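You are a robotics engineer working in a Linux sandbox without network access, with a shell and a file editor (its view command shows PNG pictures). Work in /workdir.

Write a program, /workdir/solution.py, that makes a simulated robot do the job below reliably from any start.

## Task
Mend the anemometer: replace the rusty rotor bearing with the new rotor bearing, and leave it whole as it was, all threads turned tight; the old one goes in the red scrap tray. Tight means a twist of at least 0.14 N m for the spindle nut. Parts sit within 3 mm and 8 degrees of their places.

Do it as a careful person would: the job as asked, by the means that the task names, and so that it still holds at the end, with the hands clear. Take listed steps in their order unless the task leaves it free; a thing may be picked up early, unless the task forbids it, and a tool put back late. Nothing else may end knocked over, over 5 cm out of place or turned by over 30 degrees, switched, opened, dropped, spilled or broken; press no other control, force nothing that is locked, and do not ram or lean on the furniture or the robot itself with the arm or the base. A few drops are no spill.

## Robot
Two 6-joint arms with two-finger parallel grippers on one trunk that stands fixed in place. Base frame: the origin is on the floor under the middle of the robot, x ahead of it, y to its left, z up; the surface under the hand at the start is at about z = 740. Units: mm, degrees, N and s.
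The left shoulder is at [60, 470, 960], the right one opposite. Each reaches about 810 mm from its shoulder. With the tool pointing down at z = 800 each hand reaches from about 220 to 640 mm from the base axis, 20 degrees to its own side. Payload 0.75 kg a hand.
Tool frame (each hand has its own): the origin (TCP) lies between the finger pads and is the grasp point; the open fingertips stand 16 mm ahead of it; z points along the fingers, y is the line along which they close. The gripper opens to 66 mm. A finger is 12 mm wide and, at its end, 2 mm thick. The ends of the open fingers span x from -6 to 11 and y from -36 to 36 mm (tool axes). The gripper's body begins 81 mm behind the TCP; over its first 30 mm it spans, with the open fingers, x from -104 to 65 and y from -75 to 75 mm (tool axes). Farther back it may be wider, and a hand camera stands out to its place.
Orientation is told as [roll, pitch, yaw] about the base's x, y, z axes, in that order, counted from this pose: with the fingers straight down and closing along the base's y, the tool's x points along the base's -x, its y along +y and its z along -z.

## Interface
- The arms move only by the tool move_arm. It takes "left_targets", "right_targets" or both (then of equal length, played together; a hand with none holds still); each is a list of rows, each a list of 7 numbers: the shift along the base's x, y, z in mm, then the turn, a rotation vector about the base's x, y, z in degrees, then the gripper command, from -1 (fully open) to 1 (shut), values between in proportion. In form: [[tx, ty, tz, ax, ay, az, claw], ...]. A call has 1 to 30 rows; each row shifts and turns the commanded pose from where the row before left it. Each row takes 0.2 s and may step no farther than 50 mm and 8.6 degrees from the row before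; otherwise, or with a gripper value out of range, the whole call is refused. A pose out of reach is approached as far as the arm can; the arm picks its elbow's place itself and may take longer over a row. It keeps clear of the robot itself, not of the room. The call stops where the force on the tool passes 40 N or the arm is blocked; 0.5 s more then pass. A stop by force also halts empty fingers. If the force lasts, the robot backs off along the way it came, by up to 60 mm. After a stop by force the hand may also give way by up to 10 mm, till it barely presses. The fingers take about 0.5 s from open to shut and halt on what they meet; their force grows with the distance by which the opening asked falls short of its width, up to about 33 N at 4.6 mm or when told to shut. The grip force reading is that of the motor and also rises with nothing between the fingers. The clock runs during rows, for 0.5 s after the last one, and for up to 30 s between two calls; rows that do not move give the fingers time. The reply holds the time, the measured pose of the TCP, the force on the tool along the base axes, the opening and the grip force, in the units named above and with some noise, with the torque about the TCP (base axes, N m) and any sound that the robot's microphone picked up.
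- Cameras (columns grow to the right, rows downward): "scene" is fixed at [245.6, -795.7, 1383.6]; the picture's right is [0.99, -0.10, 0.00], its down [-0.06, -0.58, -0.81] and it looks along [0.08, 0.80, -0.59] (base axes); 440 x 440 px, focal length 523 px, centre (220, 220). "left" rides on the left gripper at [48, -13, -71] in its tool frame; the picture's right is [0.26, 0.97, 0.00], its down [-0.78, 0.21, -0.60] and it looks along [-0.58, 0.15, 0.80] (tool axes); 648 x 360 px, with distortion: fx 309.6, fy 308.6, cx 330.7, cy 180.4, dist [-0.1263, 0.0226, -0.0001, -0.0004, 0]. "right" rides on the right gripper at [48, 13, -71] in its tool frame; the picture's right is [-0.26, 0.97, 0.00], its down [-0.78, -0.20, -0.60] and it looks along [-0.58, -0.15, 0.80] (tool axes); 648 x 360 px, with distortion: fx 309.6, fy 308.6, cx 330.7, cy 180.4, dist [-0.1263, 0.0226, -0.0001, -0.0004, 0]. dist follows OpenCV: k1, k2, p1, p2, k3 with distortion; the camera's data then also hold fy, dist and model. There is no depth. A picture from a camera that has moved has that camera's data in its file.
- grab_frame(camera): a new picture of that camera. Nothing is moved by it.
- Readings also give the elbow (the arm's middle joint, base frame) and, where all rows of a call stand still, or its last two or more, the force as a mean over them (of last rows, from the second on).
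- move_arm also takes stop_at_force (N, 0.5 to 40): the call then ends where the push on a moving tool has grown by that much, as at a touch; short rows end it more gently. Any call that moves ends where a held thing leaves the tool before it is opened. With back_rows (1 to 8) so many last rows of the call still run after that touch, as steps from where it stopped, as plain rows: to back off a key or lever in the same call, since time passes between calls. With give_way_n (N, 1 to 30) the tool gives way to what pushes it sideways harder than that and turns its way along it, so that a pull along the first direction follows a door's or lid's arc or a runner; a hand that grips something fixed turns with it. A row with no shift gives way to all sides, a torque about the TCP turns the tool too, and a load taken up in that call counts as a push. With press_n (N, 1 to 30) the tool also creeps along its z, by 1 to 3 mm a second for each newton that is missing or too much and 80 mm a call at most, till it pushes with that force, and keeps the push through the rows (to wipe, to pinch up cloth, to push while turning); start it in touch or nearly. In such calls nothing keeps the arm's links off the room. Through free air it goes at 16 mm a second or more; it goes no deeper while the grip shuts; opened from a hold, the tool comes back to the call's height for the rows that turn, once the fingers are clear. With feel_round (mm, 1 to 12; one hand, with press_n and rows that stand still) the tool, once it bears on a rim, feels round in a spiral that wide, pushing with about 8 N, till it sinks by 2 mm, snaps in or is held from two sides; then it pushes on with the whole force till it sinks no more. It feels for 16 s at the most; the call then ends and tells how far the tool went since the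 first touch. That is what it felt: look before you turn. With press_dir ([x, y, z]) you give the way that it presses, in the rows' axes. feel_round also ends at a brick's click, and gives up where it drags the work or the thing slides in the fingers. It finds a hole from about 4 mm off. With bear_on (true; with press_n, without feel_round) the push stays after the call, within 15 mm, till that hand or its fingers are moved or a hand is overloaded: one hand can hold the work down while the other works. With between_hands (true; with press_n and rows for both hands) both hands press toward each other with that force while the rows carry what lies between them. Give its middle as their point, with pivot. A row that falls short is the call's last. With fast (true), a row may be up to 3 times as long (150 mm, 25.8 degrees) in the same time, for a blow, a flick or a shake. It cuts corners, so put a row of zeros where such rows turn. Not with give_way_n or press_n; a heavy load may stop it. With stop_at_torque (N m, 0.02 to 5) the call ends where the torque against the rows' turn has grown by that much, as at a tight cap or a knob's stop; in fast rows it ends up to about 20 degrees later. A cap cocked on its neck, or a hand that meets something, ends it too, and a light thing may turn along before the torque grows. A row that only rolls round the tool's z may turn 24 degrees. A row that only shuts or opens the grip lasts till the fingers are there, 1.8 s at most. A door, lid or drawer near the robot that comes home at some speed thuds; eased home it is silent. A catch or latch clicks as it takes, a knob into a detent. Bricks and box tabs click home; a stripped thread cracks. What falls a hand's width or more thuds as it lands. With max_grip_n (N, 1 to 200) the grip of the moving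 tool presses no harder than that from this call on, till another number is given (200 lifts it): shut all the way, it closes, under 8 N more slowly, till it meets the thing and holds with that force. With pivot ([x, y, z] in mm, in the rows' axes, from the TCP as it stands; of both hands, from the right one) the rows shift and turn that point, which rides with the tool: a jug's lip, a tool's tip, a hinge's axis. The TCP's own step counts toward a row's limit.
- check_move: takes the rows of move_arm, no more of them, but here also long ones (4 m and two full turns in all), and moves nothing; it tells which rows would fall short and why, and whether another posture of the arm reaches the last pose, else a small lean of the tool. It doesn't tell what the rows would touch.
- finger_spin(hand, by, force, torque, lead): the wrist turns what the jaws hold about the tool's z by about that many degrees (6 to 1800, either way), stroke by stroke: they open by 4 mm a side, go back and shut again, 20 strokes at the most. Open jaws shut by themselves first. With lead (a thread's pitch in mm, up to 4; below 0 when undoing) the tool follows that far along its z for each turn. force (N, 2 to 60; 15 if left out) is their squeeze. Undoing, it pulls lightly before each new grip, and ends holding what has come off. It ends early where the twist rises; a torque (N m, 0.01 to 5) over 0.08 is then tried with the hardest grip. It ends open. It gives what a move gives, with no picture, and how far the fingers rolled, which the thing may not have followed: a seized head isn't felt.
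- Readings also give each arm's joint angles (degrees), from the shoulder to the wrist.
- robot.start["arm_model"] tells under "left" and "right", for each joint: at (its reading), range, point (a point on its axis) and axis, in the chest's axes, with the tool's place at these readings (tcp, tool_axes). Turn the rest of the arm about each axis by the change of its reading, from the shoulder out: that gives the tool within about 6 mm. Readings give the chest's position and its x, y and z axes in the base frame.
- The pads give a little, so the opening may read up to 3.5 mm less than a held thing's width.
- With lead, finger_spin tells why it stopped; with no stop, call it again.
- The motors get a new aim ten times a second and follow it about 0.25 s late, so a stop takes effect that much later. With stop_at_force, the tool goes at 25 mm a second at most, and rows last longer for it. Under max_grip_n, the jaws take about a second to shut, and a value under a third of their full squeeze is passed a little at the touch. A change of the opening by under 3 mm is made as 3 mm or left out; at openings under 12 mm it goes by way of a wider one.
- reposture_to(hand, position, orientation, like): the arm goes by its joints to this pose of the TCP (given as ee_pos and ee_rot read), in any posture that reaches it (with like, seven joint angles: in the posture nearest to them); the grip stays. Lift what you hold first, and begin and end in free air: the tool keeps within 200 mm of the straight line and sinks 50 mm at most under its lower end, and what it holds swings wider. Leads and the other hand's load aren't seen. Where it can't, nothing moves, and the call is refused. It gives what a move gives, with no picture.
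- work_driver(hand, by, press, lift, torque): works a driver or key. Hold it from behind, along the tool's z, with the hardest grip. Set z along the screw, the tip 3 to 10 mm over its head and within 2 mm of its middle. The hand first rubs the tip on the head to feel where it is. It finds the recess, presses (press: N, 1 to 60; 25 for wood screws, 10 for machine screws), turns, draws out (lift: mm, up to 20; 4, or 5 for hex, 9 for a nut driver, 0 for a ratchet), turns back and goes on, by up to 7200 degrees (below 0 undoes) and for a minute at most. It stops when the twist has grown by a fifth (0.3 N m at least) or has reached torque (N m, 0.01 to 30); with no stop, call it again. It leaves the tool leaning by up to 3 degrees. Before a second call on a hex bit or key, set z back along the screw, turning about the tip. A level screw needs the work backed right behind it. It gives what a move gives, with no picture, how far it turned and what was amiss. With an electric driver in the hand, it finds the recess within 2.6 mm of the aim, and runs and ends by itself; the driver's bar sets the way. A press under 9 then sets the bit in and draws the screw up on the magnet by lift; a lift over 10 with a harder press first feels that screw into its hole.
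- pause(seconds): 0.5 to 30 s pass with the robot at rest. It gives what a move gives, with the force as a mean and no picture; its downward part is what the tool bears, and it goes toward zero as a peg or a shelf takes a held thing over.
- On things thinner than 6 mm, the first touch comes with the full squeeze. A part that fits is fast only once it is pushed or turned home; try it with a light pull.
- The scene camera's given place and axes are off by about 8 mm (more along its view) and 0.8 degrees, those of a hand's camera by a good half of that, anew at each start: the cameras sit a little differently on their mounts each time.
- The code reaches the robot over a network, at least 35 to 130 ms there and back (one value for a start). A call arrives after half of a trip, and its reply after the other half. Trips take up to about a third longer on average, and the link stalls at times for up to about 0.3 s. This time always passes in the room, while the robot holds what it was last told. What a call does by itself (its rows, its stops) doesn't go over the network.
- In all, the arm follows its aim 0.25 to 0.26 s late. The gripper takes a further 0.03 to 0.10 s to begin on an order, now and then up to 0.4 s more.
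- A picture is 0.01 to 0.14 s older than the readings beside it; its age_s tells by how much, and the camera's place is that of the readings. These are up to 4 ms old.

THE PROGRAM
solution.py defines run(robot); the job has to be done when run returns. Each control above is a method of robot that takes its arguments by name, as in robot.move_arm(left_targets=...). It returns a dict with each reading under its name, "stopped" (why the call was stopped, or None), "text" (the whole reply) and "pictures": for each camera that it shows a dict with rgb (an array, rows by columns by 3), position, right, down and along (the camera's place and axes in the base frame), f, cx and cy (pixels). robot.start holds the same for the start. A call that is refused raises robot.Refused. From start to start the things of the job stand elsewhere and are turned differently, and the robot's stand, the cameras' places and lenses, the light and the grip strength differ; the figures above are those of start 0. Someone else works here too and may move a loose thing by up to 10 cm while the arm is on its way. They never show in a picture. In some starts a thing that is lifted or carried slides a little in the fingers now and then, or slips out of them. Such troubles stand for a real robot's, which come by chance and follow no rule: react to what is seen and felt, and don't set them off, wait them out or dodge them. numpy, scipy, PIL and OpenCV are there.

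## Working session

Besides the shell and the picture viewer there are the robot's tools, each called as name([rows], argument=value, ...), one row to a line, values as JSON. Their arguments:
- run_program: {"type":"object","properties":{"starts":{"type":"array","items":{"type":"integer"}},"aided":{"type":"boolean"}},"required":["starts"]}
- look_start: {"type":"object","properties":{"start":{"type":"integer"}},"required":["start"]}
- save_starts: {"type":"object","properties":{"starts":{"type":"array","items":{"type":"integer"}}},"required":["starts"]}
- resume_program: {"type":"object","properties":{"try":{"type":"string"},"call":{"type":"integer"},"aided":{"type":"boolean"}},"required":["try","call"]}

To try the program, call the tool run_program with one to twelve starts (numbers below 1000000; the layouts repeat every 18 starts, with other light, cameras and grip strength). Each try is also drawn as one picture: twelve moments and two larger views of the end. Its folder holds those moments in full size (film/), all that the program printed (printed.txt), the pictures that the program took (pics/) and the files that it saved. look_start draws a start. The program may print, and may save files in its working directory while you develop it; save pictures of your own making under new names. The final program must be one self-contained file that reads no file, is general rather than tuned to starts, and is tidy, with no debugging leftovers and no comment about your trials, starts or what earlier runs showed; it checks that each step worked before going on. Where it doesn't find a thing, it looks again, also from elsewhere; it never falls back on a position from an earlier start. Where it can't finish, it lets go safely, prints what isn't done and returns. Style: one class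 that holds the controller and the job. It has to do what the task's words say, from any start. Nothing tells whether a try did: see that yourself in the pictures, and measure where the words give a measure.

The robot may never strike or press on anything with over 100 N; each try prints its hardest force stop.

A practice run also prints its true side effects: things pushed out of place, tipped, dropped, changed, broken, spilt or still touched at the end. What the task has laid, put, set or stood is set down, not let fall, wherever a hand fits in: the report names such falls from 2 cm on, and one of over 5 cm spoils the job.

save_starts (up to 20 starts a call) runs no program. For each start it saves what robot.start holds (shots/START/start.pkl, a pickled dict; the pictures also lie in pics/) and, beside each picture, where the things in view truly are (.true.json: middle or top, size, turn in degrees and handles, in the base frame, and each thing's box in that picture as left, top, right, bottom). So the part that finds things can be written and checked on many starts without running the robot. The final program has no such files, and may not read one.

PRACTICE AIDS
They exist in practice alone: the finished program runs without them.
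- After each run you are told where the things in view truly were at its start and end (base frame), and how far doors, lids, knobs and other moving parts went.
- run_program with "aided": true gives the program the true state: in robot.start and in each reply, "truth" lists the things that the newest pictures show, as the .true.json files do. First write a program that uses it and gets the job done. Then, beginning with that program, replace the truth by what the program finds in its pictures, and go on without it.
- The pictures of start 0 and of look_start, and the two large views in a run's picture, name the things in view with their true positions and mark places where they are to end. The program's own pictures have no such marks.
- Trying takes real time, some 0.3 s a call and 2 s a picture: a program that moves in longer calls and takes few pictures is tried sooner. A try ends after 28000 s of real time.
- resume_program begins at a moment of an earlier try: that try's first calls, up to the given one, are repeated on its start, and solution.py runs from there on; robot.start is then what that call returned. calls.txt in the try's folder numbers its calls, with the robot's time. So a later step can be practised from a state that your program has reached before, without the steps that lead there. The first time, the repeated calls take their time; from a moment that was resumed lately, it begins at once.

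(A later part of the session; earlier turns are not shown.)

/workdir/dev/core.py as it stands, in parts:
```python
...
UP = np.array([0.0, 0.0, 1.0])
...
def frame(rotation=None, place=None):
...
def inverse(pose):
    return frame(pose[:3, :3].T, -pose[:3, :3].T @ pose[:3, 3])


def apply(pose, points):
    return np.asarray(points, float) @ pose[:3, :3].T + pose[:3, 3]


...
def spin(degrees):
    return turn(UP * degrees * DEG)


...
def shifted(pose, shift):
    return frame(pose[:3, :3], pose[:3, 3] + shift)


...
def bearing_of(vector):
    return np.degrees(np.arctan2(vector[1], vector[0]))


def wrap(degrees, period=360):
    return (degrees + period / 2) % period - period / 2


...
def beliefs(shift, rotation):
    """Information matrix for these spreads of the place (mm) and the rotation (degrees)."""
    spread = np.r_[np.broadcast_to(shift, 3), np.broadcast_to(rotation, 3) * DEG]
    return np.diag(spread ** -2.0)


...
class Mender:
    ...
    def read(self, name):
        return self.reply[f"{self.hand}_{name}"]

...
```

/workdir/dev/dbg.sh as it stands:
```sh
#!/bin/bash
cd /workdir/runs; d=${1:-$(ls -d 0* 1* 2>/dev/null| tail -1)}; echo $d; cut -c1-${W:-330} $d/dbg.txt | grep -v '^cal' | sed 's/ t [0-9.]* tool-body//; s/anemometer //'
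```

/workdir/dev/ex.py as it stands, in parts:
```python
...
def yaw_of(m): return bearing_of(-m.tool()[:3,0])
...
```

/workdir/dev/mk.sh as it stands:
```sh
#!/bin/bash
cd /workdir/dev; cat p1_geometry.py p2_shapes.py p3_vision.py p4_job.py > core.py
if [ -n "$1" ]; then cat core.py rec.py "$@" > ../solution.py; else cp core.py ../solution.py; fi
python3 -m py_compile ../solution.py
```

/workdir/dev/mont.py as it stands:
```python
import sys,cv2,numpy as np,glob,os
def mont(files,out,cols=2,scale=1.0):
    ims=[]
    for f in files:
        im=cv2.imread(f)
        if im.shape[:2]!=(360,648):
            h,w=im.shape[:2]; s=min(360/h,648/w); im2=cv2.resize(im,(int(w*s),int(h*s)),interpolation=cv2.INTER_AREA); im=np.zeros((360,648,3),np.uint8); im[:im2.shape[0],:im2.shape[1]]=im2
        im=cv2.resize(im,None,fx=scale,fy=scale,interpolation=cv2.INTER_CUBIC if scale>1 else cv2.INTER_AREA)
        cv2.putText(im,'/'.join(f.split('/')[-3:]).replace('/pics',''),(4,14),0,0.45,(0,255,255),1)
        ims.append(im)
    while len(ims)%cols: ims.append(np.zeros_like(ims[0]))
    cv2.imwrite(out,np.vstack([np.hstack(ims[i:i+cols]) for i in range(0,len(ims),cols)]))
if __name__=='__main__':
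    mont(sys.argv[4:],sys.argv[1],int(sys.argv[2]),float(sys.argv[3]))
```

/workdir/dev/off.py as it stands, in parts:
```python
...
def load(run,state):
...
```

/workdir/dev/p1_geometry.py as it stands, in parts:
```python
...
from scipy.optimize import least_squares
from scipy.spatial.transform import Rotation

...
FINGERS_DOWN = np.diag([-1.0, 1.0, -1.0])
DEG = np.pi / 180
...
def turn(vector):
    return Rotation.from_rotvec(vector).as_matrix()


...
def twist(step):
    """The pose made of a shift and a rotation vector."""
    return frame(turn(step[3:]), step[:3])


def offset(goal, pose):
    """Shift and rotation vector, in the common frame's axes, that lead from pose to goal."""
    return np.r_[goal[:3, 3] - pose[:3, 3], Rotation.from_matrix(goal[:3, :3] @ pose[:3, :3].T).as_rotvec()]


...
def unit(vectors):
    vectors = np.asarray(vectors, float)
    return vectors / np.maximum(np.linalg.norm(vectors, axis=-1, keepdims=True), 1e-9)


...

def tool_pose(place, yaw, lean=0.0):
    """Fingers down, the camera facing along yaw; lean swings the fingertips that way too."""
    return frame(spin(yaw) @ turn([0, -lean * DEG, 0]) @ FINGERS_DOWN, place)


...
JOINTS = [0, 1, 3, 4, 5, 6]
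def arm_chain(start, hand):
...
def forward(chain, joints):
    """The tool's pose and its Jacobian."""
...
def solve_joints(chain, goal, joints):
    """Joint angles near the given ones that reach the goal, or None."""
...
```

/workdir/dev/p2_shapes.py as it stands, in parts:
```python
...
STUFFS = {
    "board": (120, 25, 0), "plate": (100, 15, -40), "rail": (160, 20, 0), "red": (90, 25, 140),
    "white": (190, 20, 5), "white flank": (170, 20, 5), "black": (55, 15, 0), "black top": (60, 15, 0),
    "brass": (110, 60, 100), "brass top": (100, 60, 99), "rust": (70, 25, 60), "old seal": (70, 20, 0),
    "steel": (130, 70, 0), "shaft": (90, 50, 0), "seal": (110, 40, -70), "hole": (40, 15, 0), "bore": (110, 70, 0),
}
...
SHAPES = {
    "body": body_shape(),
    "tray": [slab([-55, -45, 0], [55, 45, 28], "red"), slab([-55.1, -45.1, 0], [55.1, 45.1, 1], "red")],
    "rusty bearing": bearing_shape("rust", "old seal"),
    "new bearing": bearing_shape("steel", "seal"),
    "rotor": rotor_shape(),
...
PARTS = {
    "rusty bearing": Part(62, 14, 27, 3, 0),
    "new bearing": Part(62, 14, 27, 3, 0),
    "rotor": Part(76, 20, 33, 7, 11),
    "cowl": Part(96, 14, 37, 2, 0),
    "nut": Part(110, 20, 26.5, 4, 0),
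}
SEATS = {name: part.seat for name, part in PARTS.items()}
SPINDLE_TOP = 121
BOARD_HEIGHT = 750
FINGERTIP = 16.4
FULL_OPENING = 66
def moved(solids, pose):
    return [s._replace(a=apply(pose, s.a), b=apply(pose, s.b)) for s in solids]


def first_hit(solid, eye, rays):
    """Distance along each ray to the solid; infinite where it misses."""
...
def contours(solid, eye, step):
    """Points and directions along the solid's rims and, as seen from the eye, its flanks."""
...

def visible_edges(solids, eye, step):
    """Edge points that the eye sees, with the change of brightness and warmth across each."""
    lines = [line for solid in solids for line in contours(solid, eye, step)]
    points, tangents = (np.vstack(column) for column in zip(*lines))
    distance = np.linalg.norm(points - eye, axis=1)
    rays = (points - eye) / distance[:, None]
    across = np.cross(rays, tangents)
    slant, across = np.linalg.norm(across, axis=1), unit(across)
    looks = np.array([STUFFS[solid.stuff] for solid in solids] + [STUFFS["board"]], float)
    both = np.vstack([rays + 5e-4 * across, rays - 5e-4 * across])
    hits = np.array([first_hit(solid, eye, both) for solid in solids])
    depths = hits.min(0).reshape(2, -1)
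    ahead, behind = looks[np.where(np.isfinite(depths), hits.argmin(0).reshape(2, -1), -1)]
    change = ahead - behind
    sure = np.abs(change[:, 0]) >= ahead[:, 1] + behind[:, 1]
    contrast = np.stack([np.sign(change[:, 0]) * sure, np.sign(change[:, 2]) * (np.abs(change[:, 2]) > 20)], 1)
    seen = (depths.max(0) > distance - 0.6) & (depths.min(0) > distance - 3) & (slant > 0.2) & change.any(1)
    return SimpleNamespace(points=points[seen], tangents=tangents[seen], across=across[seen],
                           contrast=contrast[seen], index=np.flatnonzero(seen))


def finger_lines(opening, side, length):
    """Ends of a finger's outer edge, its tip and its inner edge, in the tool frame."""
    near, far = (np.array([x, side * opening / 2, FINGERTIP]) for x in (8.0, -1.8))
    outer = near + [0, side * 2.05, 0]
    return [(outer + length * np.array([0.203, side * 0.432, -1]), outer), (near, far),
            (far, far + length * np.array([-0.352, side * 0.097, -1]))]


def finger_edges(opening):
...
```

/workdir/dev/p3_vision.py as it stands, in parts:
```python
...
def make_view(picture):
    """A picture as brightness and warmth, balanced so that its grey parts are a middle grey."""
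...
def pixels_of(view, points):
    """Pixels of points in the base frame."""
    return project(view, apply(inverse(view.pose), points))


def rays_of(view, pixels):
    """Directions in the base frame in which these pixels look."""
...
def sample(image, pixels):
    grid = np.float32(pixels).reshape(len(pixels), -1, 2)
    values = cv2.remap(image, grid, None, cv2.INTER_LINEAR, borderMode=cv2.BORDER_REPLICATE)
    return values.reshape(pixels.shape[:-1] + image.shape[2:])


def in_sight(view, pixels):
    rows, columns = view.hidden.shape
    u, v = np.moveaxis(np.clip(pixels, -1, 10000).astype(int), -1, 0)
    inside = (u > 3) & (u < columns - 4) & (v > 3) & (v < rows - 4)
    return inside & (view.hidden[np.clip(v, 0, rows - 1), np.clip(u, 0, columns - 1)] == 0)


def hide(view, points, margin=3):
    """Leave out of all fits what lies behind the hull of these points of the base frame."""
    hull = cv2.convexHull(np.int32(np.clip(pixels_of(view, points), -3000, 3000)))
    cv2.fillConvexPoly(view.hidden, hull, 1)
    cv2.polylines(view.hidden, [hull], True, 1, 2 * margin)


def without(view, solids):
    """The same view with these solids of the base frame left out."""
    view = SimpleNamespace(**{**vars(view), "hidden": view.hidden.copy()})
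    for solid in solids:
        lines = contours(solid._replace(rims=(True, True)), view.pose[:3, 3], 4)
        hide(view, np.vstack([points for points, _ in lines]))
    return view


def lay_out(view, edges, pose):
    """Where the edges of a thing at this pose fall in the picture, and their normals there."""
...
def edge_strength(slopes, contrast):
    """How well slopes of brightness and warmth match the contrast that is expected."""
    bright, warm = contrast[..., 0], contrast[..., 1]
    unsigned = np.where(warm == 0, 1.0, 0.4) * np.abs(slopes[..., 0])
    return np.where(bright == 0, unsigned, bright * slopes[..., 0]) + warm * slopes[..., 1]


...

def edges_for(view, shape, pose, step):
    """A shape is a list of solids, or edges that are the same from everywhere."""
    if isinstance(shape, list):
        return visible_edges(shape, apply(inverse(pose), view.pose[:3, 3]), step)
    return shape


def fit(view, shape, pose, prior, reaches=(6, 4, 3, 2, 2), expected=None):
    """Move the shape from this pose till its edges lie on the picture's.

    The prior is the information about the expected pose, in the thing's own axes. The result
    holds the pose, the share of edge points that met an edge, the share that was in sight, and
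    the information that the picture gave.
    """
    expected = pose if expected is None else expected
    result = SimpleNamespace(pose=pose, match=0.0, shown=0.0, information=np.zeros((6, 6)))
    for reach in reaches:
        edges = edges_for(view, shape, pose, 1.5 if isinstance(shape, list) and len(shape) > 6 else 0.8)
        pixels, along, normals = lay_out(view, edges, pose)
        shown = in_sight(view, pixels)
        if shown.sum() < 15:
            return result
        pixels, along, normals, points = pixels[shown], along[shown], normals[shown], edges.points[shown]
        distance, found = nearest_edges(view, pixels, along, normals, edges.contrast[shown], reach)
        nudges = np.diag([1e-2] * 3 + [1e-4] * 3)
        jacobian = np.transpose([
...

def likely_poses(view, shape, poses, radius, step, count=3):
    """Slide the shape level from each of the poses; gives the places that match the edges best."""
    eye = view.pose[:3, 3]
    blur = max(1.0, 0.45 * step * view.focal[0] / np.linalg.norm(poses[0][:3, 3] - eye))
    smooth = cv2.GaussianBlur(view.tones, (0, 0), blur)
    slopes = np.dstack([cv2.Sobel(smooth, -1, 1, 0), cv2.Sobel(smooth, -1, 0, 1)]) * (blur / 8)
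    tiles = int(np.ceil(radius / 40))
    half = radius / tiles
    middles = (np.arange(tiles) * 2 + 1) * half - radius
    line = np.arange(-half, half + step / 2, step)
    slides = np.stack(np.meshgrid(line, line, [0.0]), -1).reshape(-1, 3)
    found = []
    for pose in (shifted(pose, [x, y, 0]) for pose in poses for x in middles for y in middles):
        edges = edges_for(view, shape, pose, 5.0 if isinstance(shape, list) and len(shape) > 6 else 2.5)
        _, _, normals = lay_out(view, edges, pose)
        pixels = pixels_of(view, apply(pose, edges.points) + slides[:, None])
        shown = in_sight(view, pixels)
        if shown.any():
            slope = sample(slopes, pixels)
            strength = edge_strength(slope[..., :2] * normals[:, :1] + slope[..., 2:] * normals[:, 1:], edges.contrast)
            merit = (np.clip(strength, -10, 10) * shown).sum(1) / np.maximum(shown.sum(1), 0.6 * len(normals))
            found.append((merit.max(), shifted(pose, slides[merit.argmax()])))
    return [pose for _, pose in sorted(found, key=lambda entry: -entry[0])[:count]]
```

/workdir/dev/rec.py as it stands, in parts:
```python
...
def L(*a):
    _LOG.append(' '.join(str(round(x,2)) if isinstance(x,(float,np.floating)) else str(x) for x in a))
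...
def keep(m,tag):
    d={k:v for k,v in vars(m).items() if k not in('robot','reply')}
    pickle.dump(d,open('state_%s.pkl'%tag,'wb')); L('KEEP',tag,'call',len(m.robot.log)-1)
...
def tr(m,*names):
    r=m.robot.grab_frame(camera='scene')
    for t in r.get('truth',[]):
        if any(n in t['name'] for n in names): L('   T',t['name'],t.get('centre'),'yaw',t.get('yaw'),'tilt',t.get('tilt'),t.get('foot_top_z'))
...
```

View /workdir/pics/m.png

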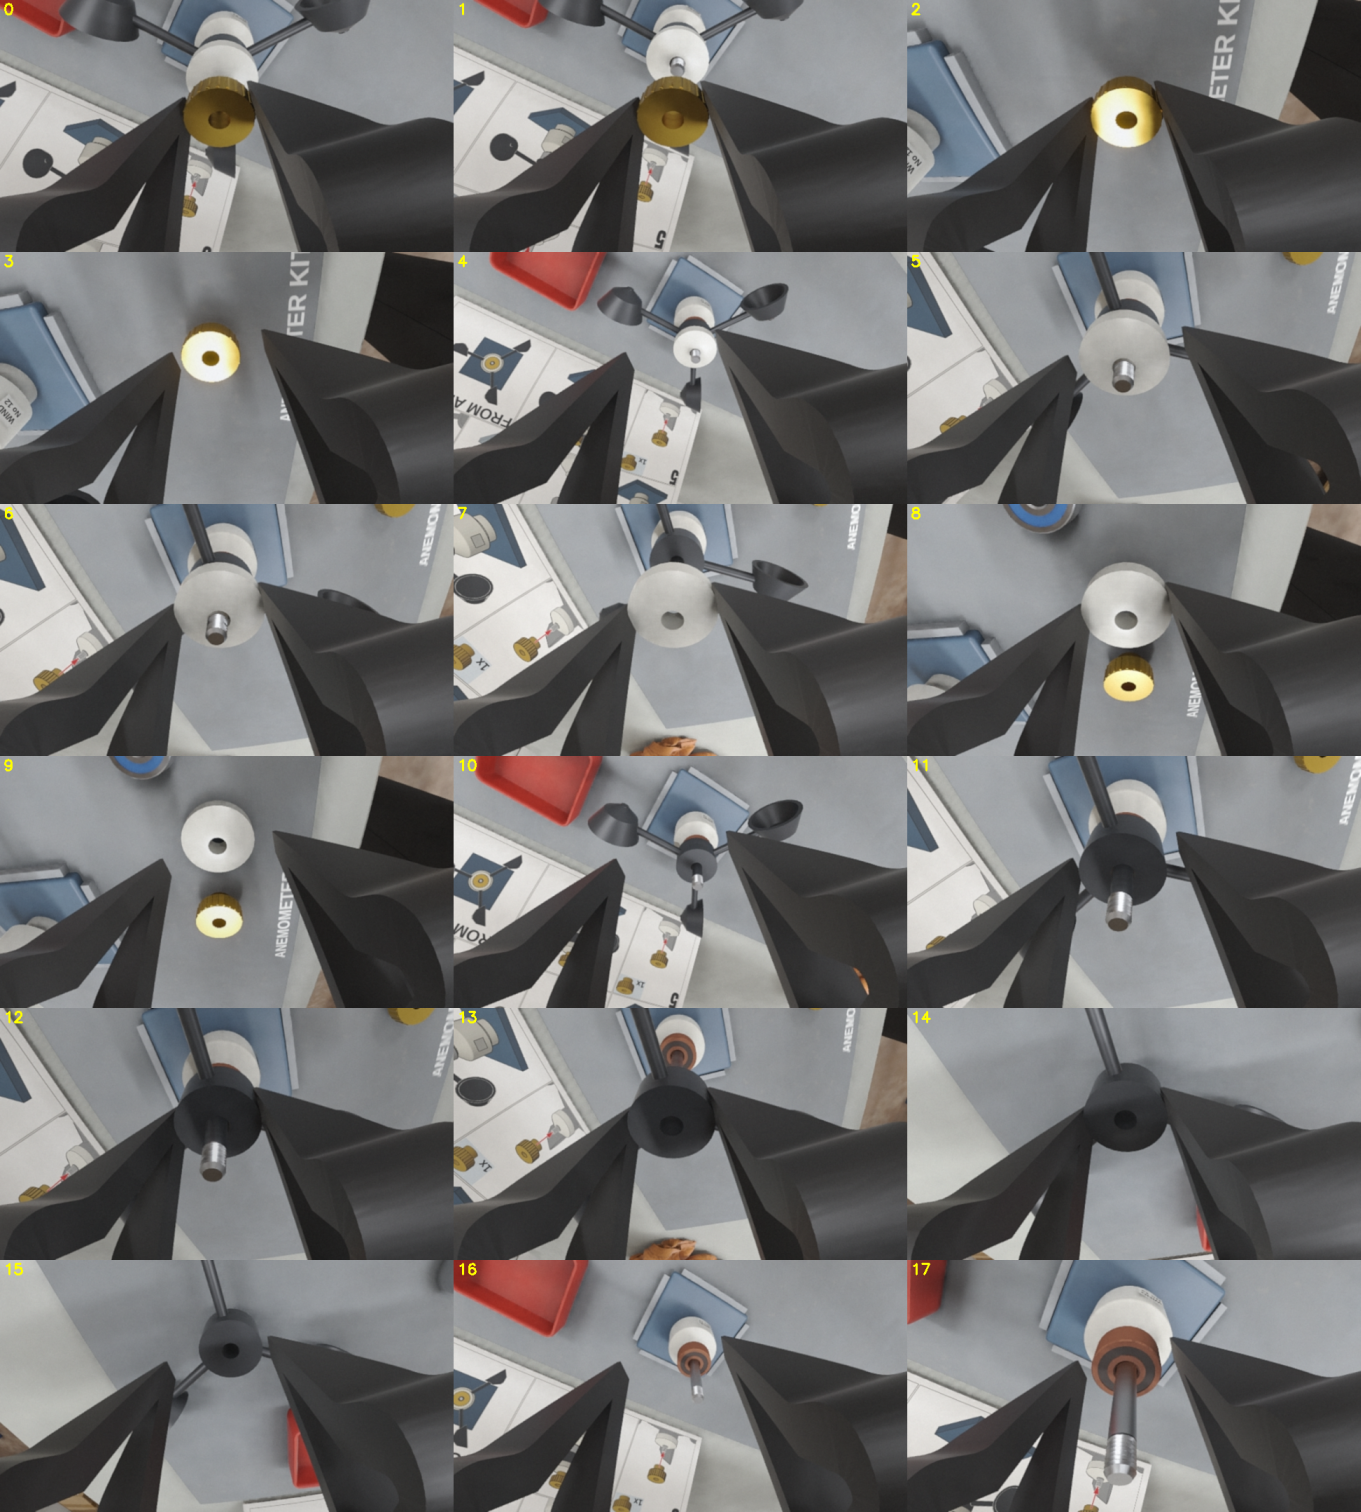

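```bash
cd /workdir/dev; python3 - <<'EOF'
s=open('p3_vision.py').read()
a=s.index('def likely_poses(')
new='''def likely_poses(view, shape, poses, radius, step, count=3):
    """Slide the shape level from each of the poses; gives the places that match the edges best."""
    tiles = int(np.ceil(radius / 40))
    half = radius / tiles
    middles = (np.arange(tiles) * 2 + 1) * half - radius
    poses = [shifted(pose, [x, y, 0]) for pose in poses for x in middles for y in middles]
    corners = half * np.array([[0, 0, 0], [1, 1, 0], [1, -1, 0], [-1, 1, 0], [-1, -1, 0]])
    if isinstance(shape, list) and len(poses) > 1:
        poses = [pose for pose in poses if in_sight(view, pixels_of(view, pose[:3, 3] + corners)).any()] or poses[:1]
    distance = np.median([np.linalg.norm(pose[:3, 3] - view.pose[:3, 3]) for pose in poses])
    blur = max(1.0, 0.45 * step * view.focal[0] / distance)
    smooth = cv2.GaussianBlur(view.tones, (0, 0), blur)
    slopes = np.dstack([cv2.Sobel(smooth, -1, 1, 0), cv2.Sobel(smooth, -1, 0, 1)]) * (blur / 8)
    line = np.arange(-half, half + step / 2, step)
    slides = np.stack(np.meshgrid(line, line, [0.0]), -1).reshape(-1, 3)
    found = []
    for pose in poses:
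        edges = edges_for(view, shape, pose, 6.0 if is_large(shape) else 2.5)
        _, _, normals = lay_out(view, edges, pose)
        pixels = pixels_of(view, apply(pose, edges.points) + slides[:, None])
        shown = in_sight(view, pixels)
        if shown.any():
            slope = sample(slopes, pixels)
            strength = edge_strength(slope[..., :2] * normals[:, :1] + slope[..., 2:] * normals[:, 1:], edges.contrast)
            merit = (np.clip(strength, -10, 10) * shown).sum(1) / np.maximum(shown.sum(1), 0.6 * len(normals))
            found.append((merit.max(), shifted(pose, slides[merit.argmax()])))
    return [pose for _, pose in sorted(found, key=lambda entry: -entry[0])[:count]]


def surface_tones(view, shape, pose):
    """For each stuff in sight, its share of the thing's picture and its brightness and warmth there."""
    outline = pixels_of(view, apply(pose, outline_of(shape)))
    grid = np.stack(np.meshgrid(*np.linspace(outline.min(0), outline.max(0), 40).T), -1).reshape(-1, 2)
    eye, rays = apply(inverse(pose), view.pose[:3, 3]), rays_of(view, grid) @ pose[:3, :3]
    hits = np.array([first_hit(solid, eye, rays) for solid in shape])
    shown = np.isfinite(hits.min(0)) & in_sight(view, grid)
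    stuffs = np.array([solid.stuff for solid in shape])[hits.argmin(0)[shown]]
    tones = sample(view.tones, grid)[shown]
    return {str(stuff): (np.mean(stuffs == stuff), *np.median(tones[stuffs == stuff], axis=0)) for stuff in set(stuffs)}


def colours_agree(view, shape, pose):
    """Whether the picture has the thing's colours at this pose."""
    tones = surface_tones(view, shape, pose)
    for stuff, (share, bright, warm) in tones.items():
        usual, spread, warmth = STUFFS[stuff]
        if abs(warmth) > 20:
            agrees = warm / warmth > 0.25 * min(1, bright / usual) and abs(warm / bright) < 2.2 * abs(warmth / usual)
        else:
            agrees = abs(warm) < 15 + 0.1 * bright and (spread > 30 or 0.3 < bright / usual < 1.8)
        if share > 0.12 and not agrees:
            return False
    return bool(tones)


def search(view, shape, poses, radius, step, prior, count=5):
    """The best fit of the shape within the radius of these poses; None if it is not there."""
    best = None
    for guess in likely_poses(view, shape, poses, radius, step, count):
        found = fit(view, shape, guess, prior)
        found.merit = found.match * min(1, found.shown + 0.3)
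        if (best is None or found.merit > best.merit) and colours_agree(view, shape, found.pose):
            best = found
    return best if best is not None and best.merit > 0.55 else None


'''
s=s[:a]+new
s=s.replace('''def edges_for(view, shape, pose, step):''','''def is_large(shape):
    return isinstance(shape, list) and (len(shape) > 6 or isinstance(shape[0], Slab))


def edges_for(view, shape, pose, step):''').replace("1.5 if isinstance(shape, list) and len(shape) > 6 else 0.8","1.5 if is_large(shape) else 0.8")
s=s.replace('''def without(view, solids):
    """The same view with these solids of the base frame left out."""
    view = SimpleNamespace(**{**vars(view), "hidden": view.hidden.copy()})
    for solid in solids:
        lines = contours(solid._replace(rims=(True, True)), view.pose[:3, 3], 4)
        hide(view, np.vstack([points for points, _ in lines]))
    return view
''','''def without(view, *things):
    """The same view with these things, each a shape and its pose, left out."""
    view = SimpleNamespace(**{**vars(view), "hidden": view.hidden.copy()})
    for shape, pose in things:
        for solid in shape:
            points = apply(pose, outline_of([solid]))
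            if apply(inverse(view.pose), points)[:, 2].min() > 10:
                hide(view, points)
    return view
''')
open('p3_vision.py','w').write(s)
s=open('p2_shapes.py').read()
s=s.replace('''def visible_edges(''','''def outline_of(solids, step=5):
    """Points along all rims and flanks of the solids."""
    points = []
    for solid in solids:
        if isinstance(solid, Cone):
            solid = solid._replace(rims=(True, True))
        points += [line for line, _ in contours(solid, np.array([1e3, 1e3, 1e3]), step)]
    return np.vstack(points)


def visible_edges(''')
open('p2_shapes.py','w').write(s)
EOF
./mk.sh; cat > t18.py <<'EOF'
from off import *
import time
LAY=pickle.load(open('lay.pkl','rb'))
core_shape=SHAPES['body']+[s for n in('rusty bearing','rotor','cowl','nut') for s in moved(SHAPES[n][:1 if n in('rotor','rusty bearing') else None],frame(None,UP*SEATS[n]))]
for s in map(int,sys.argv[1:]):
    st=pickle.load(open('/workdir/shots/%d/start.pkl'%s,'rb')); b=LAY[s%18]['anemometer body']
    out=[]
    for cam in('scene',):
        v=make_view(st['pictures'][cam]); t=time.time()
        poses=[frame(spin(a),[420,y,750]) for y in(-320,0,320) for a in range(-45,45,15)]
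        f=search(v,core_shape,poses,160,7,beliefs([15,15,10],[2,2,10]),8)
        out.append((cam,None if f is None else (round(f.merit,2),np.int32(f.pose[:3,3]-[*b['centre'][:2],750]).tolist(),int(wrap(bearing_of(f.pose[:3,0])-b['yaw'],90))),round(time.time()-t,1)))
    print(s,out,flush=True)
EOF
python3 t18.py 0 1 2 3 4 5 6 7 8 & python3 t18.py 9 10 11 12 13 14 15 16 17; wait
```

```text
0 [('scene', (np.float64(0.89), [5, -3, -1], 0), 2.7)]
9 [('scene', (np.float64(0.86), [9, -6, -7], 0), 2.7)]
10 [('scene', (np.float64(0.88), [4, 13, -7], 0), 2.4)]
1 [('scene', (np.float64(0.8), [7, -20, 8], 0), 2.6)]
2 [('scene', (np.float64(0.89), [3, -12, -10], 0), 2.4)]
11 [('scene', None, 2.7)]
3 [('scene', (np.float64(0.87), [14, -12, 10], 0), 2.3)]
12 [('scene', (np.float64(0.79), [-2, 4, -19], 0), 2.5)]
4 [('scene', (np.float64(0.88), [-17, 12, 20], 0), 2.8)]
13 [('scene', (np.float64(0.83), [0, -2, 6], 0), 2.8)]
5 [('scene', (np.float64(0.68), [0, -15, 3], 0), 2.5)]
14 [('scene', (np.float64(0.83), [-1, -12, -4], 0), 2.2)]
6 [('scene', (np.float64(0.87), [30, 4, 7], 0), 2.3)]
15 [('scene', (np.float64(0.9), [-4, 2, 4], 0), 2.3)]
7 [('scene', (np.float64(0.93), [-4, 13, 4], 0), 2.6)]
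16 [('scene', (np.float64(0.93), [0, -2, 17], 0), 2.8)]
8 [('scene', (np.float64(0.86), [-11, -22, 20], 0), 2.8)]
17 [('scene', (np.float64(0.86), [-12, -3, -4], 0), 2.6)]
```

```bash
cd /workdir/dev; python3 mont.py /workdir/pics/m.png 3 0.8 ../shots/11/pics/000_scene.png ../shots/11/pics/000_right.png ../shots/11/pics/000_left.png ../shots/5/pics/000_scene.png ../shots/5/pics/000_right.png ../shots/5/pics/000_left.png; cat e6.py; ./dbg.sh 018_start3 | tail -30
```

```text
def job(robot):
    m=restore(robot,'/workdir/runs/015_start3/state_brg.pkl'); P=np.array([2.0,0,0]); B=m.body[:3,3]
    m.aim=m.read_pose(m.reply)
    st(m,'a'); tr(m,'rusty','body'); m.look()
    m.set_opening(40); st(m,'open'); tr(m,'rusty','body'); m.call('pause',seconds=3); tr(m,'rusty','body'); m.look()
018_start3
0 4 -4.3 [-1.35 -0.42 80.04] [ 2.19  3.03 -5.66] -0.08 [449.0, -61.0, 821.0] [450.0, -60.0, 811.0] 0
1 2 -7.8 [-0.57 -1.53 84.42] [ 4.62  4.96 -6.92] 0.06 [449.0, -60.0, 825.0] [449.0, -61.0, 811.0] 0
2 0 -8.8 [-1.75 -0.5  88.55] [ 9.46  9.32 -4.13] -0.03 [449.0, -61.0, 829.0] [449.0, -61.0, 811.0] 0
3 1 -10.1 [-0.66 -1.26 93.45] [ 6.4   5.96 -5.79] 0.11 [449.0, -60.0, 834.0] [449.0, -61.0, 811.0] 0
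4 0 -7.2 [-1.66 -0.55 96.76] [ 0.2   0.59 -7.79] -0.11 [449.0, -61.0, 837.0] [449.0, -61.0, 811.0] 0
5 0 -10.1 [ -0.21  -0.72 100.64] [ 7.05  6.55 -2.17] 0.07 [449.0, -60.0, 841.0] [449.0, -61.0, 811.0] 0
6 2 -9.1 [ -1.58  -1.01 105.39] [ 3.96  4.68 -6.66] -0.11 [449.0, -61.0, 846.0] [449.0, -61.0, 811.0] 0
7 0 -10.1 [ -0.78  -1.42 110.41] [ 7.56  7.96 -6.07] 0.07 [449.0, -61.0, 851.0] [449.0, -61.0, 811.0] 0
HELD [[-1.9, -2.4, -36.4, -8.1], [1.5, 1.0, -26.5, -9.7]]
   T rusty rotor bearing [452.0, -58.0, 874.0] yaw -86.0 tilt 1 [867.0, 881.0]
   T body [453.0, -57.0, 832.0] yaw -89.0 tilt 2 [769.0, 895.0]
Traceback (most recent call last):
  File "solution.py", line 745, in run
    try: job(robot)
         ~~~^^^^^^^
  File "solution.py", line 800, in job
    slide(m,at(B+UP*160,yaw,P),P,log=['rusty','body']); m.look(); mark(m,'out')
    ~~~~~^^^^^^^^^^^^^^^^^^^^^^^^^^^^^^^^^^^^^^^^^^^^^
  File "solution.py", line 771, in slide
    if m.read('force')[2]<-9: L('HELD',np.array(F).tolist()); tr(m,*log); raise RuntimeError('held')
                                                                          ^^^^^^^^^^^^^^^^^^^^^^^^^^
RuntimeError: held
```

View /workdir/pics/m.png

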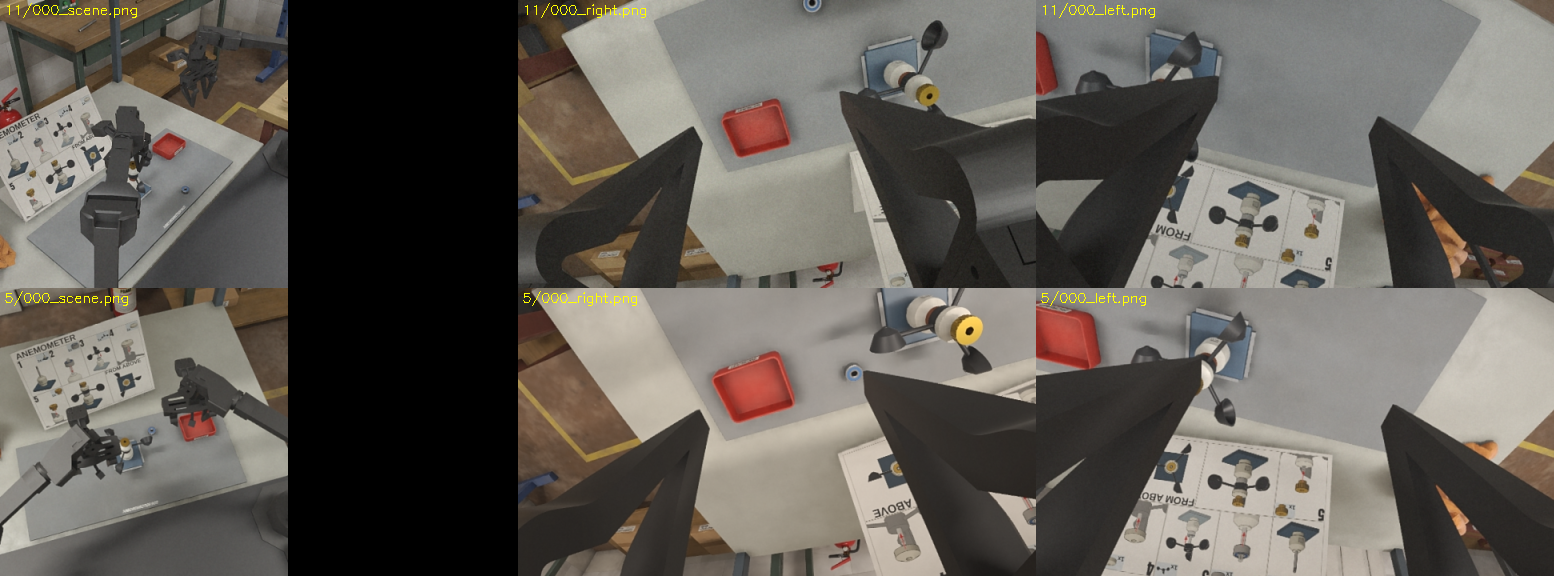

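```bash
cd /workdir/runs; for r in 011_start3 012_start3 013_start3 018_start3; do echo == $r; ls $r | tr '\n' ' '; f=$(ls $r/*.py 2>/dev/null | head -1); [ -n "$f" ] && sed -n '/^def job/,$p' $f | cut -c1-240; done; W=200 ../dev/dbg.sh 013_start3 | head -40
```

```text
== 011_start3
calls.txt dbg.txt film film.png log.pkl pics printed.txt solution.py state_s0.pkl state_s1.pkl state_s2.pkl state_s3.pkl state_s4.pkl state_s5.pkl def job(robot):
    m=begin(robot); out=bearing_of(m.body[:3,3]-m.shoulder); m.set_opening(40)
    m.go(tool_pose(m.body[:3,3]+[0,0,165],out)); st(m,'above'); L(lag(m))
    m.roll(-150); st(m,'wound'); L(lag(m)); yaw=yaw_of(m)
    P=np.array([1.5,0,0])
    def at(z): return tool_pose(m.body[:3,3]+[0,0,z],yaw)@frame(None,-P)
    L(m.settle(at(152),P,across=1,height=3))
    m.go(at(135),pace=8)
    for k in range(6):
        L(m.settle(at(129.5+k),P,across=0.9)); st(m,'settled')
        m.set_opening(0,max_grip_n=20); st(m,'grip')
        m.roll(300,15,rise=1.0)
        st(m,'rolled'); L(lag(m)); tr(m,'nut','body')
        m.set_opening(38)
        m.roll(-300,22); st(m,'back'); tr(m,'nut')
        m.look(); mark(m,'s%d'%k)
== 012_start3
calls.txt dbg.txt film film.png log.pkl pics printed.txt solution.py def job(robot):
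    m=Mender(robot); m.use('left'); m.go(tool_pose([280,380,1080],0)); m.use('right')
    m.swing_to(tool_pose([400,-110,980],45))
    m.go(tool_pose([455,-55,915],45))
    Z=np.zeros(6)
    def step(d,tag):
        q0=m.joints(); qc=solve_joints(m.chain,m.aim,q0); new=forward(m.chain,qc+np.radians(d))[0]
        m.play([offset(new,m.aim),Z]); q=m.joints()
        L(tag,'dq',np.degrees(q-q0),'err',np.degrees(q-qc)-d)
    L(np.degrees(m.joints()))
    for j,a in ((1,0.5),(2,0.5),(4,0.3),(0,0.12)):
        for s in [1]*5+[-1]*7+[1]*3:
            d=np.zeros(6); d[j]=a*s; step(d,'j%d %+d'%(j,s))
== 013_start3
calls.txt dbg.txt film film.png log.pkl pics printed.txt solution.py state_s6.pkl state_s7.pkl state_s8.pkl state_s9.pkl def job(robot):
    m=restore(robot,'/workdir/runs/011_start3/state_s5.pkl'); yaw=yaw_of(m); P=np.array([1.5,0,0]); B=m.body[:3,3]
    for k in range(6,10):
        L(m.settle(at(B+UP*(129.5+k*1.2),yaw,P),P,across=1.2,height=2)); st(m,'settled')
        m.set_opening(0,max_grip_n=20)
        m.roll(300,15,rise=1.0)
        st(m,'rolled'); tr(m,'nut','body')
        m.set_opening(38)
        m.roll(-300,22); tr(m,'nut')
        m.look(); mark(m,'s%d'%k)
== 018_start3
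calls.txt dbg.txt film film.png log.pkl pics printed.txt solution.py def job(robot):
    m=restore(robot,'/workdir/runs/015_start3/state_brg.pkl'); P=np.array([2.0,0,0]); B=m.body[:3,3]
    sgn=1; first=True
    for k in range(10):
        for i in range(5):
            fz=m.read('force')[2]
            if fz<-6: break
            c=m.miss(at(B+UP*81,yaw_of(m),P),P)*[0.7,0.7,0,0.7,0.7,0]
            z0=m.tool()[2,3]
            m.play([c+np.r_[0,0,3,0,0,0],np.zeros(6),np.zeros(6)])
            if m.tool()[2,3]>z0+2: break
        m.roll(sgn*(140 if first else 280),20,rise=3); sgn=-sgn; first=False
        r=m.robot.grab_frame(camera='scene'); a,b=truth(r,'rusty rotor bearing'),truth(r,'anemometer body')
        L(k,i,fz,(m.tool()[:3,3]-B),np.array(m.read('mean force')),m.read('torque')[2],a and a['centre'],b['centre'],b['tilt'])
        if k in (1,3): m.look()
        if m.tool()[2,3]-B[2]>110: break
    m.roll(-yaw_of(m)+45); yaw=45
    slide(m,at(B+UP*160,yaw,P),P,log=['rusty','body']); m.look(); mark(m,'out')
    t=truth(m.robot.grab_frame(camera='scene'),'scrap tray')['centre']
    park(m,np.array(t[:2])+[5,-5],30,P,22); tr(m,'rusty')
    m.go(m.viewpoint(B,45,160,60)); m.look()
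    m.go(m.viewpoint(B,20,140,70)); m.look()
    m.set_opening(50); N=np.array([341+4,-169-4,B[2]])
    m.go(m.viewpoint(N,20,130,30)); m.look(); m.go(m.viewpoint(N,20,50,10)); m.look(); mark(m,'new')
013_start3
True
settled #5 [ -1.01  -2.03 135.31] z [0.06 0.03] yaw -104.25 F [ 8.5  8.7 -0.6] T [-0.03  0.11 -0.04] w 38.4 g 0.1
rolled #7 [ -2.13  -1.15 137.83] z [-0.04  0.21] yaw -164.98 F [-1.  -1.1 -7.2] T [ 0.15 -0.14 -0.01] w 26.9 g 17.8
   T spindle nut [449.0, -61.0, 878.0] yaw -180.0 tilt 0 [868.0, 888.0]
   T body [450.0, -60.0, 811.0] yaw -89.0 tilt 0 [750.0, 872.0]
   T spindle nut [450.0, -60.0, 878.0] yaw -180.0 tilt 0 [868.0, 888.0]
KEEP s6 call 14
True
settled #21 [ -1.14  -0.86 137.38] z [ 0.24 -0.03] yaw -104.46 F [-4.  -4.8 -0.8] T [ 0.04 -0.14  0.  ] w 38.1 g 0.1
rolled #23 [ -0.34  -0.57 136.29] z [0.32 0.13] yaw -164.6 F [-1.7 -1.1  0.3] T [ 0.   -0.14  0.04] w 25.2 g 19.3
   T spindle nut [449.0, -60.0, 878.0] yaw 106.0 tilt 0 [868.0, 888.0]
   T body [450.0, -60.0, 811.0] yaw -89.0 tilt 0 [750.0, 871.0]
   T spindle nut [449.0, -60.0, 878.0] yaw 106.0 tilt 0 [868.0, 888.0]
KEEP s7 call 30
True
settled #34 [ -0.24  -1.07 139.01] z [0.05 0.03] yaw -104.38 F [ 5.4  5.1 -1. ] T [ 0.04 -0.01 -0.02] w 38.4 g 0.0
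rolled #36 [  1.46  -0.38 145.75] z [-0.39 -0.25] yaw -164.82 F [ 3.4  3.8 -0.3] T [-0.08  0.06 -0.03] w 26.9 g 18.3
   T spindle nut [452.0, -60.0, 883.0] yaw 46.0 tilt 1 [873.0, 894.0]
   T body [450.0, -60.0, 811.0] yaw -89.0 tilt 0 [750.0, 871.0]
   T spindle nut [511.0, -136.0, 763.0] yaw 91.0 tilt 90 [750.0, 776.0]
KEEP s8 call 43
True
settled #44 [ -0.84  -2.16 140.71] z [0.05 0.03] yaw -104.37 F [ 9.9 10.   0. ] T [-0.17  0.06  0.  ] w 38.1 g 0.0
rolled #46 [  0.71  -1.63 147.73] z [-0.26 -0.14] yaw -164.83 F [-1.5  0.1 -1.2] T [ 0.02  0.08 -0.02] w 0.0 g 0.0
   T spindle nut [511.0, -136.0, 763.0] yaw 91.0 tilt 90 [750.0, 776.0]
   T body [450.0, -60.0, 811.0] yaw -89.0 tilt 0 [750.0, 871.0]
   T spindle nut [511.0, -136.0, 763.0] yaw 91.0 tilt 90 [750.0, 776.0]
KEEP s9 call 53
```

```bash
cd /workdir/dev; cp p4_job.py p4_old.txt; python3 - <<'EOF'
s=open('p1_geometry.py').read()
s=s.replace("from scipy.spatial.transform import Rotation","from scipy.spatial import cKDTree\nfrom scipy.spatial.transform import Rotation")
s=s.replace('''def tool_pose(''','''def yaw_of(pose):
    return bearing_of(pose[:3, 0])


def upright(pose):
    return frame(spin(yaw_of(pose)), pose[:3, 3])


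def tool_pose(''')
open('p1_geometry.py','w').write(s)
s=open('p2_shapes.py').read()
s=s.replace('''SEATS = {name: part.seat for name, part in PARTS.items()}
''','').replace('''BOARD_HEIGHT = 750
''','''THREAD_LENGTH = 8
THREAD_PITCH = 1.25
BOARD_HEIGHT = 750
BOARD_CORNERS = np.array([[-190, -360], [130, 360]])
BOARD_THICKNESS = 10
TRAY_FLOOR = 4
''')
s=s.rstrip('\n')+'''


def hand_clearance(tool, opening, points):
    """How far the nearest of the points stays from the fingers, the camera and the gripper's body."""
    x, y, z = apply(inverse(tool), points).T
    y, back = np.abs(y), FINGERTIP - z
    fingers = [-back, -2 - 0.352 * back - x, x - 8 - 0.203 * back, y - opening / 2 - 2 - 0.432 * back]
    camera = [68 - back, 25 - x, x - 78, y - 40]
    palm = [97 - back, -104 - x, x - 65, y - 75]
    return min(np.max(gaps, axis=0).min() for gaps in (fingers, camera, palm))


'''
open('p2_shapes.py','w').write(s)
s=open('p3_vision.py').read()
s=s.replace("def search(view, shape, poses, radius, step, prior, count=5):","def search(view, shape, poses, radius, step, prior, count=5, reaches=(6, 4, 3, 2, 2)):").replace("found = fit(view, shape, guess, prior)\n        found.merit","found = fit(view, shape, guess, prior, reaches)\n        found.merit")
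open('p3_vision.py','w').write(s)
EOF
cat > p4_job.py <<'EOF'
# ---------------------------------------------------------------------------------------------
# The controller and the job
# ---------------------------------------------------------------------------------------------

CRUISE_HEIGHT = 170
GRIP_FORCE = 20
STROKE = 300
WIDE_REACHES = (10, 8, 6, 4, 3, 2, 2)


class Mender:
    """Drives one arm through the repair while the other waits aside.

    A step that can be tried again raises InterruptedError; RuntimeError ends the job.
    """

    def __init__(self, robot):
        self.robot = robot
        self.reply = robot.start
        self.claws = {"left": -1.0, "right": -1.0}
        self.body = None
        self.stack = {name: frame(None, UP * PARTS[name].seat) for name in ("rusty bearing", "rotor", "cowl", "nut")}
        self.loose = {}
        self.held = self.grasp = None
        self.rotor_yaw = self.rising = self.sinking = 0.0
        self.use("right")

    # -- readings -----------------------------------------------------------------------------

    def use(self, hand):
        """Work with this hand from now on; it is not calibrated yet."""
        start = self.robot.start
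        self.hand = hand
        self.side = 1 if hand == "left" else -1
        self.chain = arm_chain(start, hand)
        self.shoulder = self.chain.points[1]
        self.errors = np.zeros(6)
        self.aim = self.read_pose(self.reply)
        self.given_mount = inverse(self.read_pose(start)) @ make_view(start["pictures"][hand]).pose
        self.mount = self.given_mount

    def read(self, name):
        return self.reply[f"{self.hand}_{name}"]

    def read_pose(self, reply):
        rotation = Rotation.from_euler("xyz", reply[self.hand + "_ee_rot"], degrees=True).as_matrix()
        return frame(rotation @ FINGERS_DOWN, reply[self.hand + "_ee_pos"])

    def joints(self):
        """The motors' angles, made finer by the reading of the tool's pose."""
        coarse = np.radians(self.read("joint angles"))[JOINTS]
        pose, jacobian = forward(self.chain, coarse)
        weights = np.r_[[10.0] * 3, [25 / DEG] * 3]
        rows = np.vstack([jacobian * weights[:, None], np.eye(6) * 5 / DEG])
        miss = np.r_[offset(self.read_pose(self.reply), pose) * weights, np.zeros(6)]
        return coarse + np.linalg.lstsq(rows, miss, rcond=None)[0]

    def tool(self):
        """Where the tool truly is."""
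        return forward(self.chain, self.joints() + self.errors)[0]

    def outward(self, place):
        return bearing_of(place - self.shoulder)

    def swing(self, pose):
        """How far the camera faces away from straight out."""
        return wrap(yaw_of(pose) + 180 - self.outward(pose[:3, 3]))

    def push(self):
        """How hard the tool presses down, beyond the joints' friction."""
        return self.read("force")[2] - self.sinking

    def pull(self):
        return self.rising - self.read("force")[2]

    # -- motion -------------------------------------------------------------------------------

    def call(self, name, **arguments):
        self.reply = getattr(self.robot, name)(**arguments)
        return self.reply

    def play(self, steps, **options):
        """Send shifts and rotation vectors as rows; False if the robot stopped them."""
        rows = [[*map(float, step[:3]), *map(float, np.degrees(step[3:])), self.claws[self.hand]] for step in steps]
        for first in range(0, len(rows), 30):
            stopped = self.call("move_arm", **{self.hand + "_targets": rows[first:first + 30]}, **options)["stopped"]
            for step in steps[first:first + 30]:
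                self.aim = frame(turn(step[3:]) @ self.aim[:3, :3], self.aim[:3, 3] + step[:3])
            if stopped:
                self.aim = self.read_pose(self.reply)
            self.check_hold()
            if stopped:
                return False
        return True

    def check_hold(self):
        if self.held and self.read("gripper_width") < PARTS[self.held].width - 14:
            name = self.held
            self.loose[name], self.held = self.pose_of(name), None
            raise InterruptedError(f"the {name} slipped out of the fingers")

    def swing_to(self, goal):
        """Go by the joints, in free air; afterwards the commanded pose is known exactly."""
        joints = self.joints_for(goal)
        self.aim = forward(self.chain, joints)[0]
        angles = Rotation.from_matrix(self.aim[:3, :3] @ FINGERS_DOWN).as_euler("xyz", degrees=True)
        self.call("reposture_to", hand=self.hand, position=self.aim[:3, 3].tolist(), orientation=angles.tolist(),
                  like=np.insert(np.degrees(joints), 2, 0).tolist())

    def roll(self, degrees, pace=20, rise=0.0, **options):
        """Turn the last joint; positive is anticlockwise from above."""
        count = int(np.ceil(abs(degrees) / pace))
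        lift = self.steps_to(self.joints(), shifted(self.tool(), UP * rise), 50)[0][0]
        step = (lift + np.r_[0, 0, 0, -self.aim[:3, 2] * degrees * DEG]) / count
        return self.play([step] * count + [np.zeros(6)] * 2, **options)

    def set_opening(self, opening, **options):
        claw = float(np.clip(1 - 2 * opening / FULL_OPENING, -1, 1))
        if claw != self.claws[self.hand] or options:
            self.claws[self.hand] = claw
            self.play([np.zeros(6)] * 2, **options)

    def joints_for(self, goal):
        """The motors' angles at which the tool truly stands at the goal; None if out of reach."""
        near = np.radians([-self.side * self.outward(goal[:3, 3]), 25, 70, 0, 85, self.side * self.swing(goal)])
        joints = solve_joints(self.chain, goal, near)
        if joints is None:
            return None
        joints = joints - self.errors
        low, high = self.chain.limits.T
        margin = np.radians([5, 3, 12, 5, 3, 5])
        return joints if (joints > low + margin).all() and (joints < high - 3 * DEG).all() else None

    def within_reach(self, pose):
        """The pose, with the fingertips swung outward as far as is needed to get there."""
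        axis = spin(self.outward(pose[:3, 3])) @ [0, -DEG, 0]
        for lean in range(0, 46, 5):
            leaning = frame(turn(axis * lean) @ pose[:3, :3], pose[:3, 3])
            if self.joints_for(leaning) is not None:
                return leaning
        raise RuntimeError("a place is out of the arm's reach")

    def steps_to(self, joints, goal, pace):
        """Rows that take the tool straight to the goal, and the joints there."""
        start = forward(self.chain, joints + self.errors)[0]
        way = offset(goal, start)
        count = int(max(1, np.ceil(np.linalg.norm(way[:3]) / pace), np.ceil(np.linalg.norm(way[3:]) / (7 * DEG))))
        steps = []
        for share in np.arange(1, count + 1) / count:
            pose = frame(turn(way[3:] * share) @ start[:3, :3], start[:3, 3] + way[:3] * share)
            solved = solve_joints(self.chain, pose, joints + self.errors)
            if solved is None:
                raise RuntimeError("a place is out of the arm's reach")
            aim = solved - self.errors
            steps.append(offset(forward(self.chain, aim)[0], forward(self.chain, joints)[0]))
            joints = aim
        return steps, joints

    def go(self, *goals, pace=25, rest=0, **options):
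        """Move through the goals in straight lines."""
        joints, steps = self.joints(), []
        for goal in goals:
            more, joints = self.steps_to(joints, goal, pace)
            steps += more
        if not self.play(steps + [np.zeros(6)] * rest, **options):
            raise InterruptedError("the arm was stopped on its way")

    def travel(self, goal):
        """Rise, cross over everything on the board and come down to the goal."""
        start = self.tool()
        ends = [np.r_[pose[:2, 3], max(pose[2, 3], self.body[2, 3] + CRUISE_HEIGHT), self.swing(pose)]
                for pose in (start, goal)]
        count = int(np.ceil(max(np.linalg.norm((ends[1] - ends[0])[:3]) / 100, abs(ends[1][3] - ends[0][3]) / 60)))
        if np.linalg.norm(goal[:2, 3] - start[:2, 3]) < 12 and abs(ends[1][3] - ends[0][3]) < 12:
            return self.go(goal)
        way = [self.within_reach(tool_pose(end[:3], self.outward(end[:3]) + end[3]))
               for end in np.linspace(*ends, count + 1)]
        return self.go(*way, goal)

    def correct(self, goal, point, gains):
        """One small move that takes these shares off the misses of a point of the tool and of its tilt."""
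        pose = self.tool()
        step = np.r_[apply(goal, point) - apply(pose, point), offset(goal, pose)[3:]] * gains
        rotation = turn(step[3:]) @ pose[:3, :3]
        self.go(frame(rotation, apply(pose, point) + step[:3] - rotation @ point), pace=8, rest=1)

    def settle(self, goal, point=np.zeros(3), across=1.0, height=2.0, tilt=0.8, tries=10):
        """Bring a point of the tool to its place in the goal against the joints' friction."""
        for _ in range(tries):
            pose = self.tool()
            shift, rotation = apply(goal, point) - apply(pose, point), offset(goal, pose)[3:] / DEG
            off = np.array([np.hypot(*shift[:2]) / across, abs(shift[2]) / height, np.hypot(*rotation[:2]) / tilt,
                            abs(rotation[2]) / 3])
            L("    settle", shift, rotation, np.array(self.read("force")))
            if off.max() < 1:
                return True
            self.correct(goal, point, np.where(off > 0.5, 0.85, 0.0)[[0, 0, 1, 2, 2, 3]])
        return False

    # -- what is where ------------------------------------------------------------------------

    def pose_of(self, name):
        if name == self.held:
            return self.tool() @ self.grasp
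        return self.body @ self.stack[name] if name in self.stack else self.loose[name]

    def height_of(self, name):
        """How far the part's underside is above the board."""
        return self.pose_of(name)[2, 3] - self.body[2, 3]

    def assembly(self):
        """The body with the parts that are on it, in the body's frame."""
        return SHAPES["body"] + [solid for name, pose in self.stack.items() for solid in moved(SHAPES[name], pose)]

    def things(self, *names):
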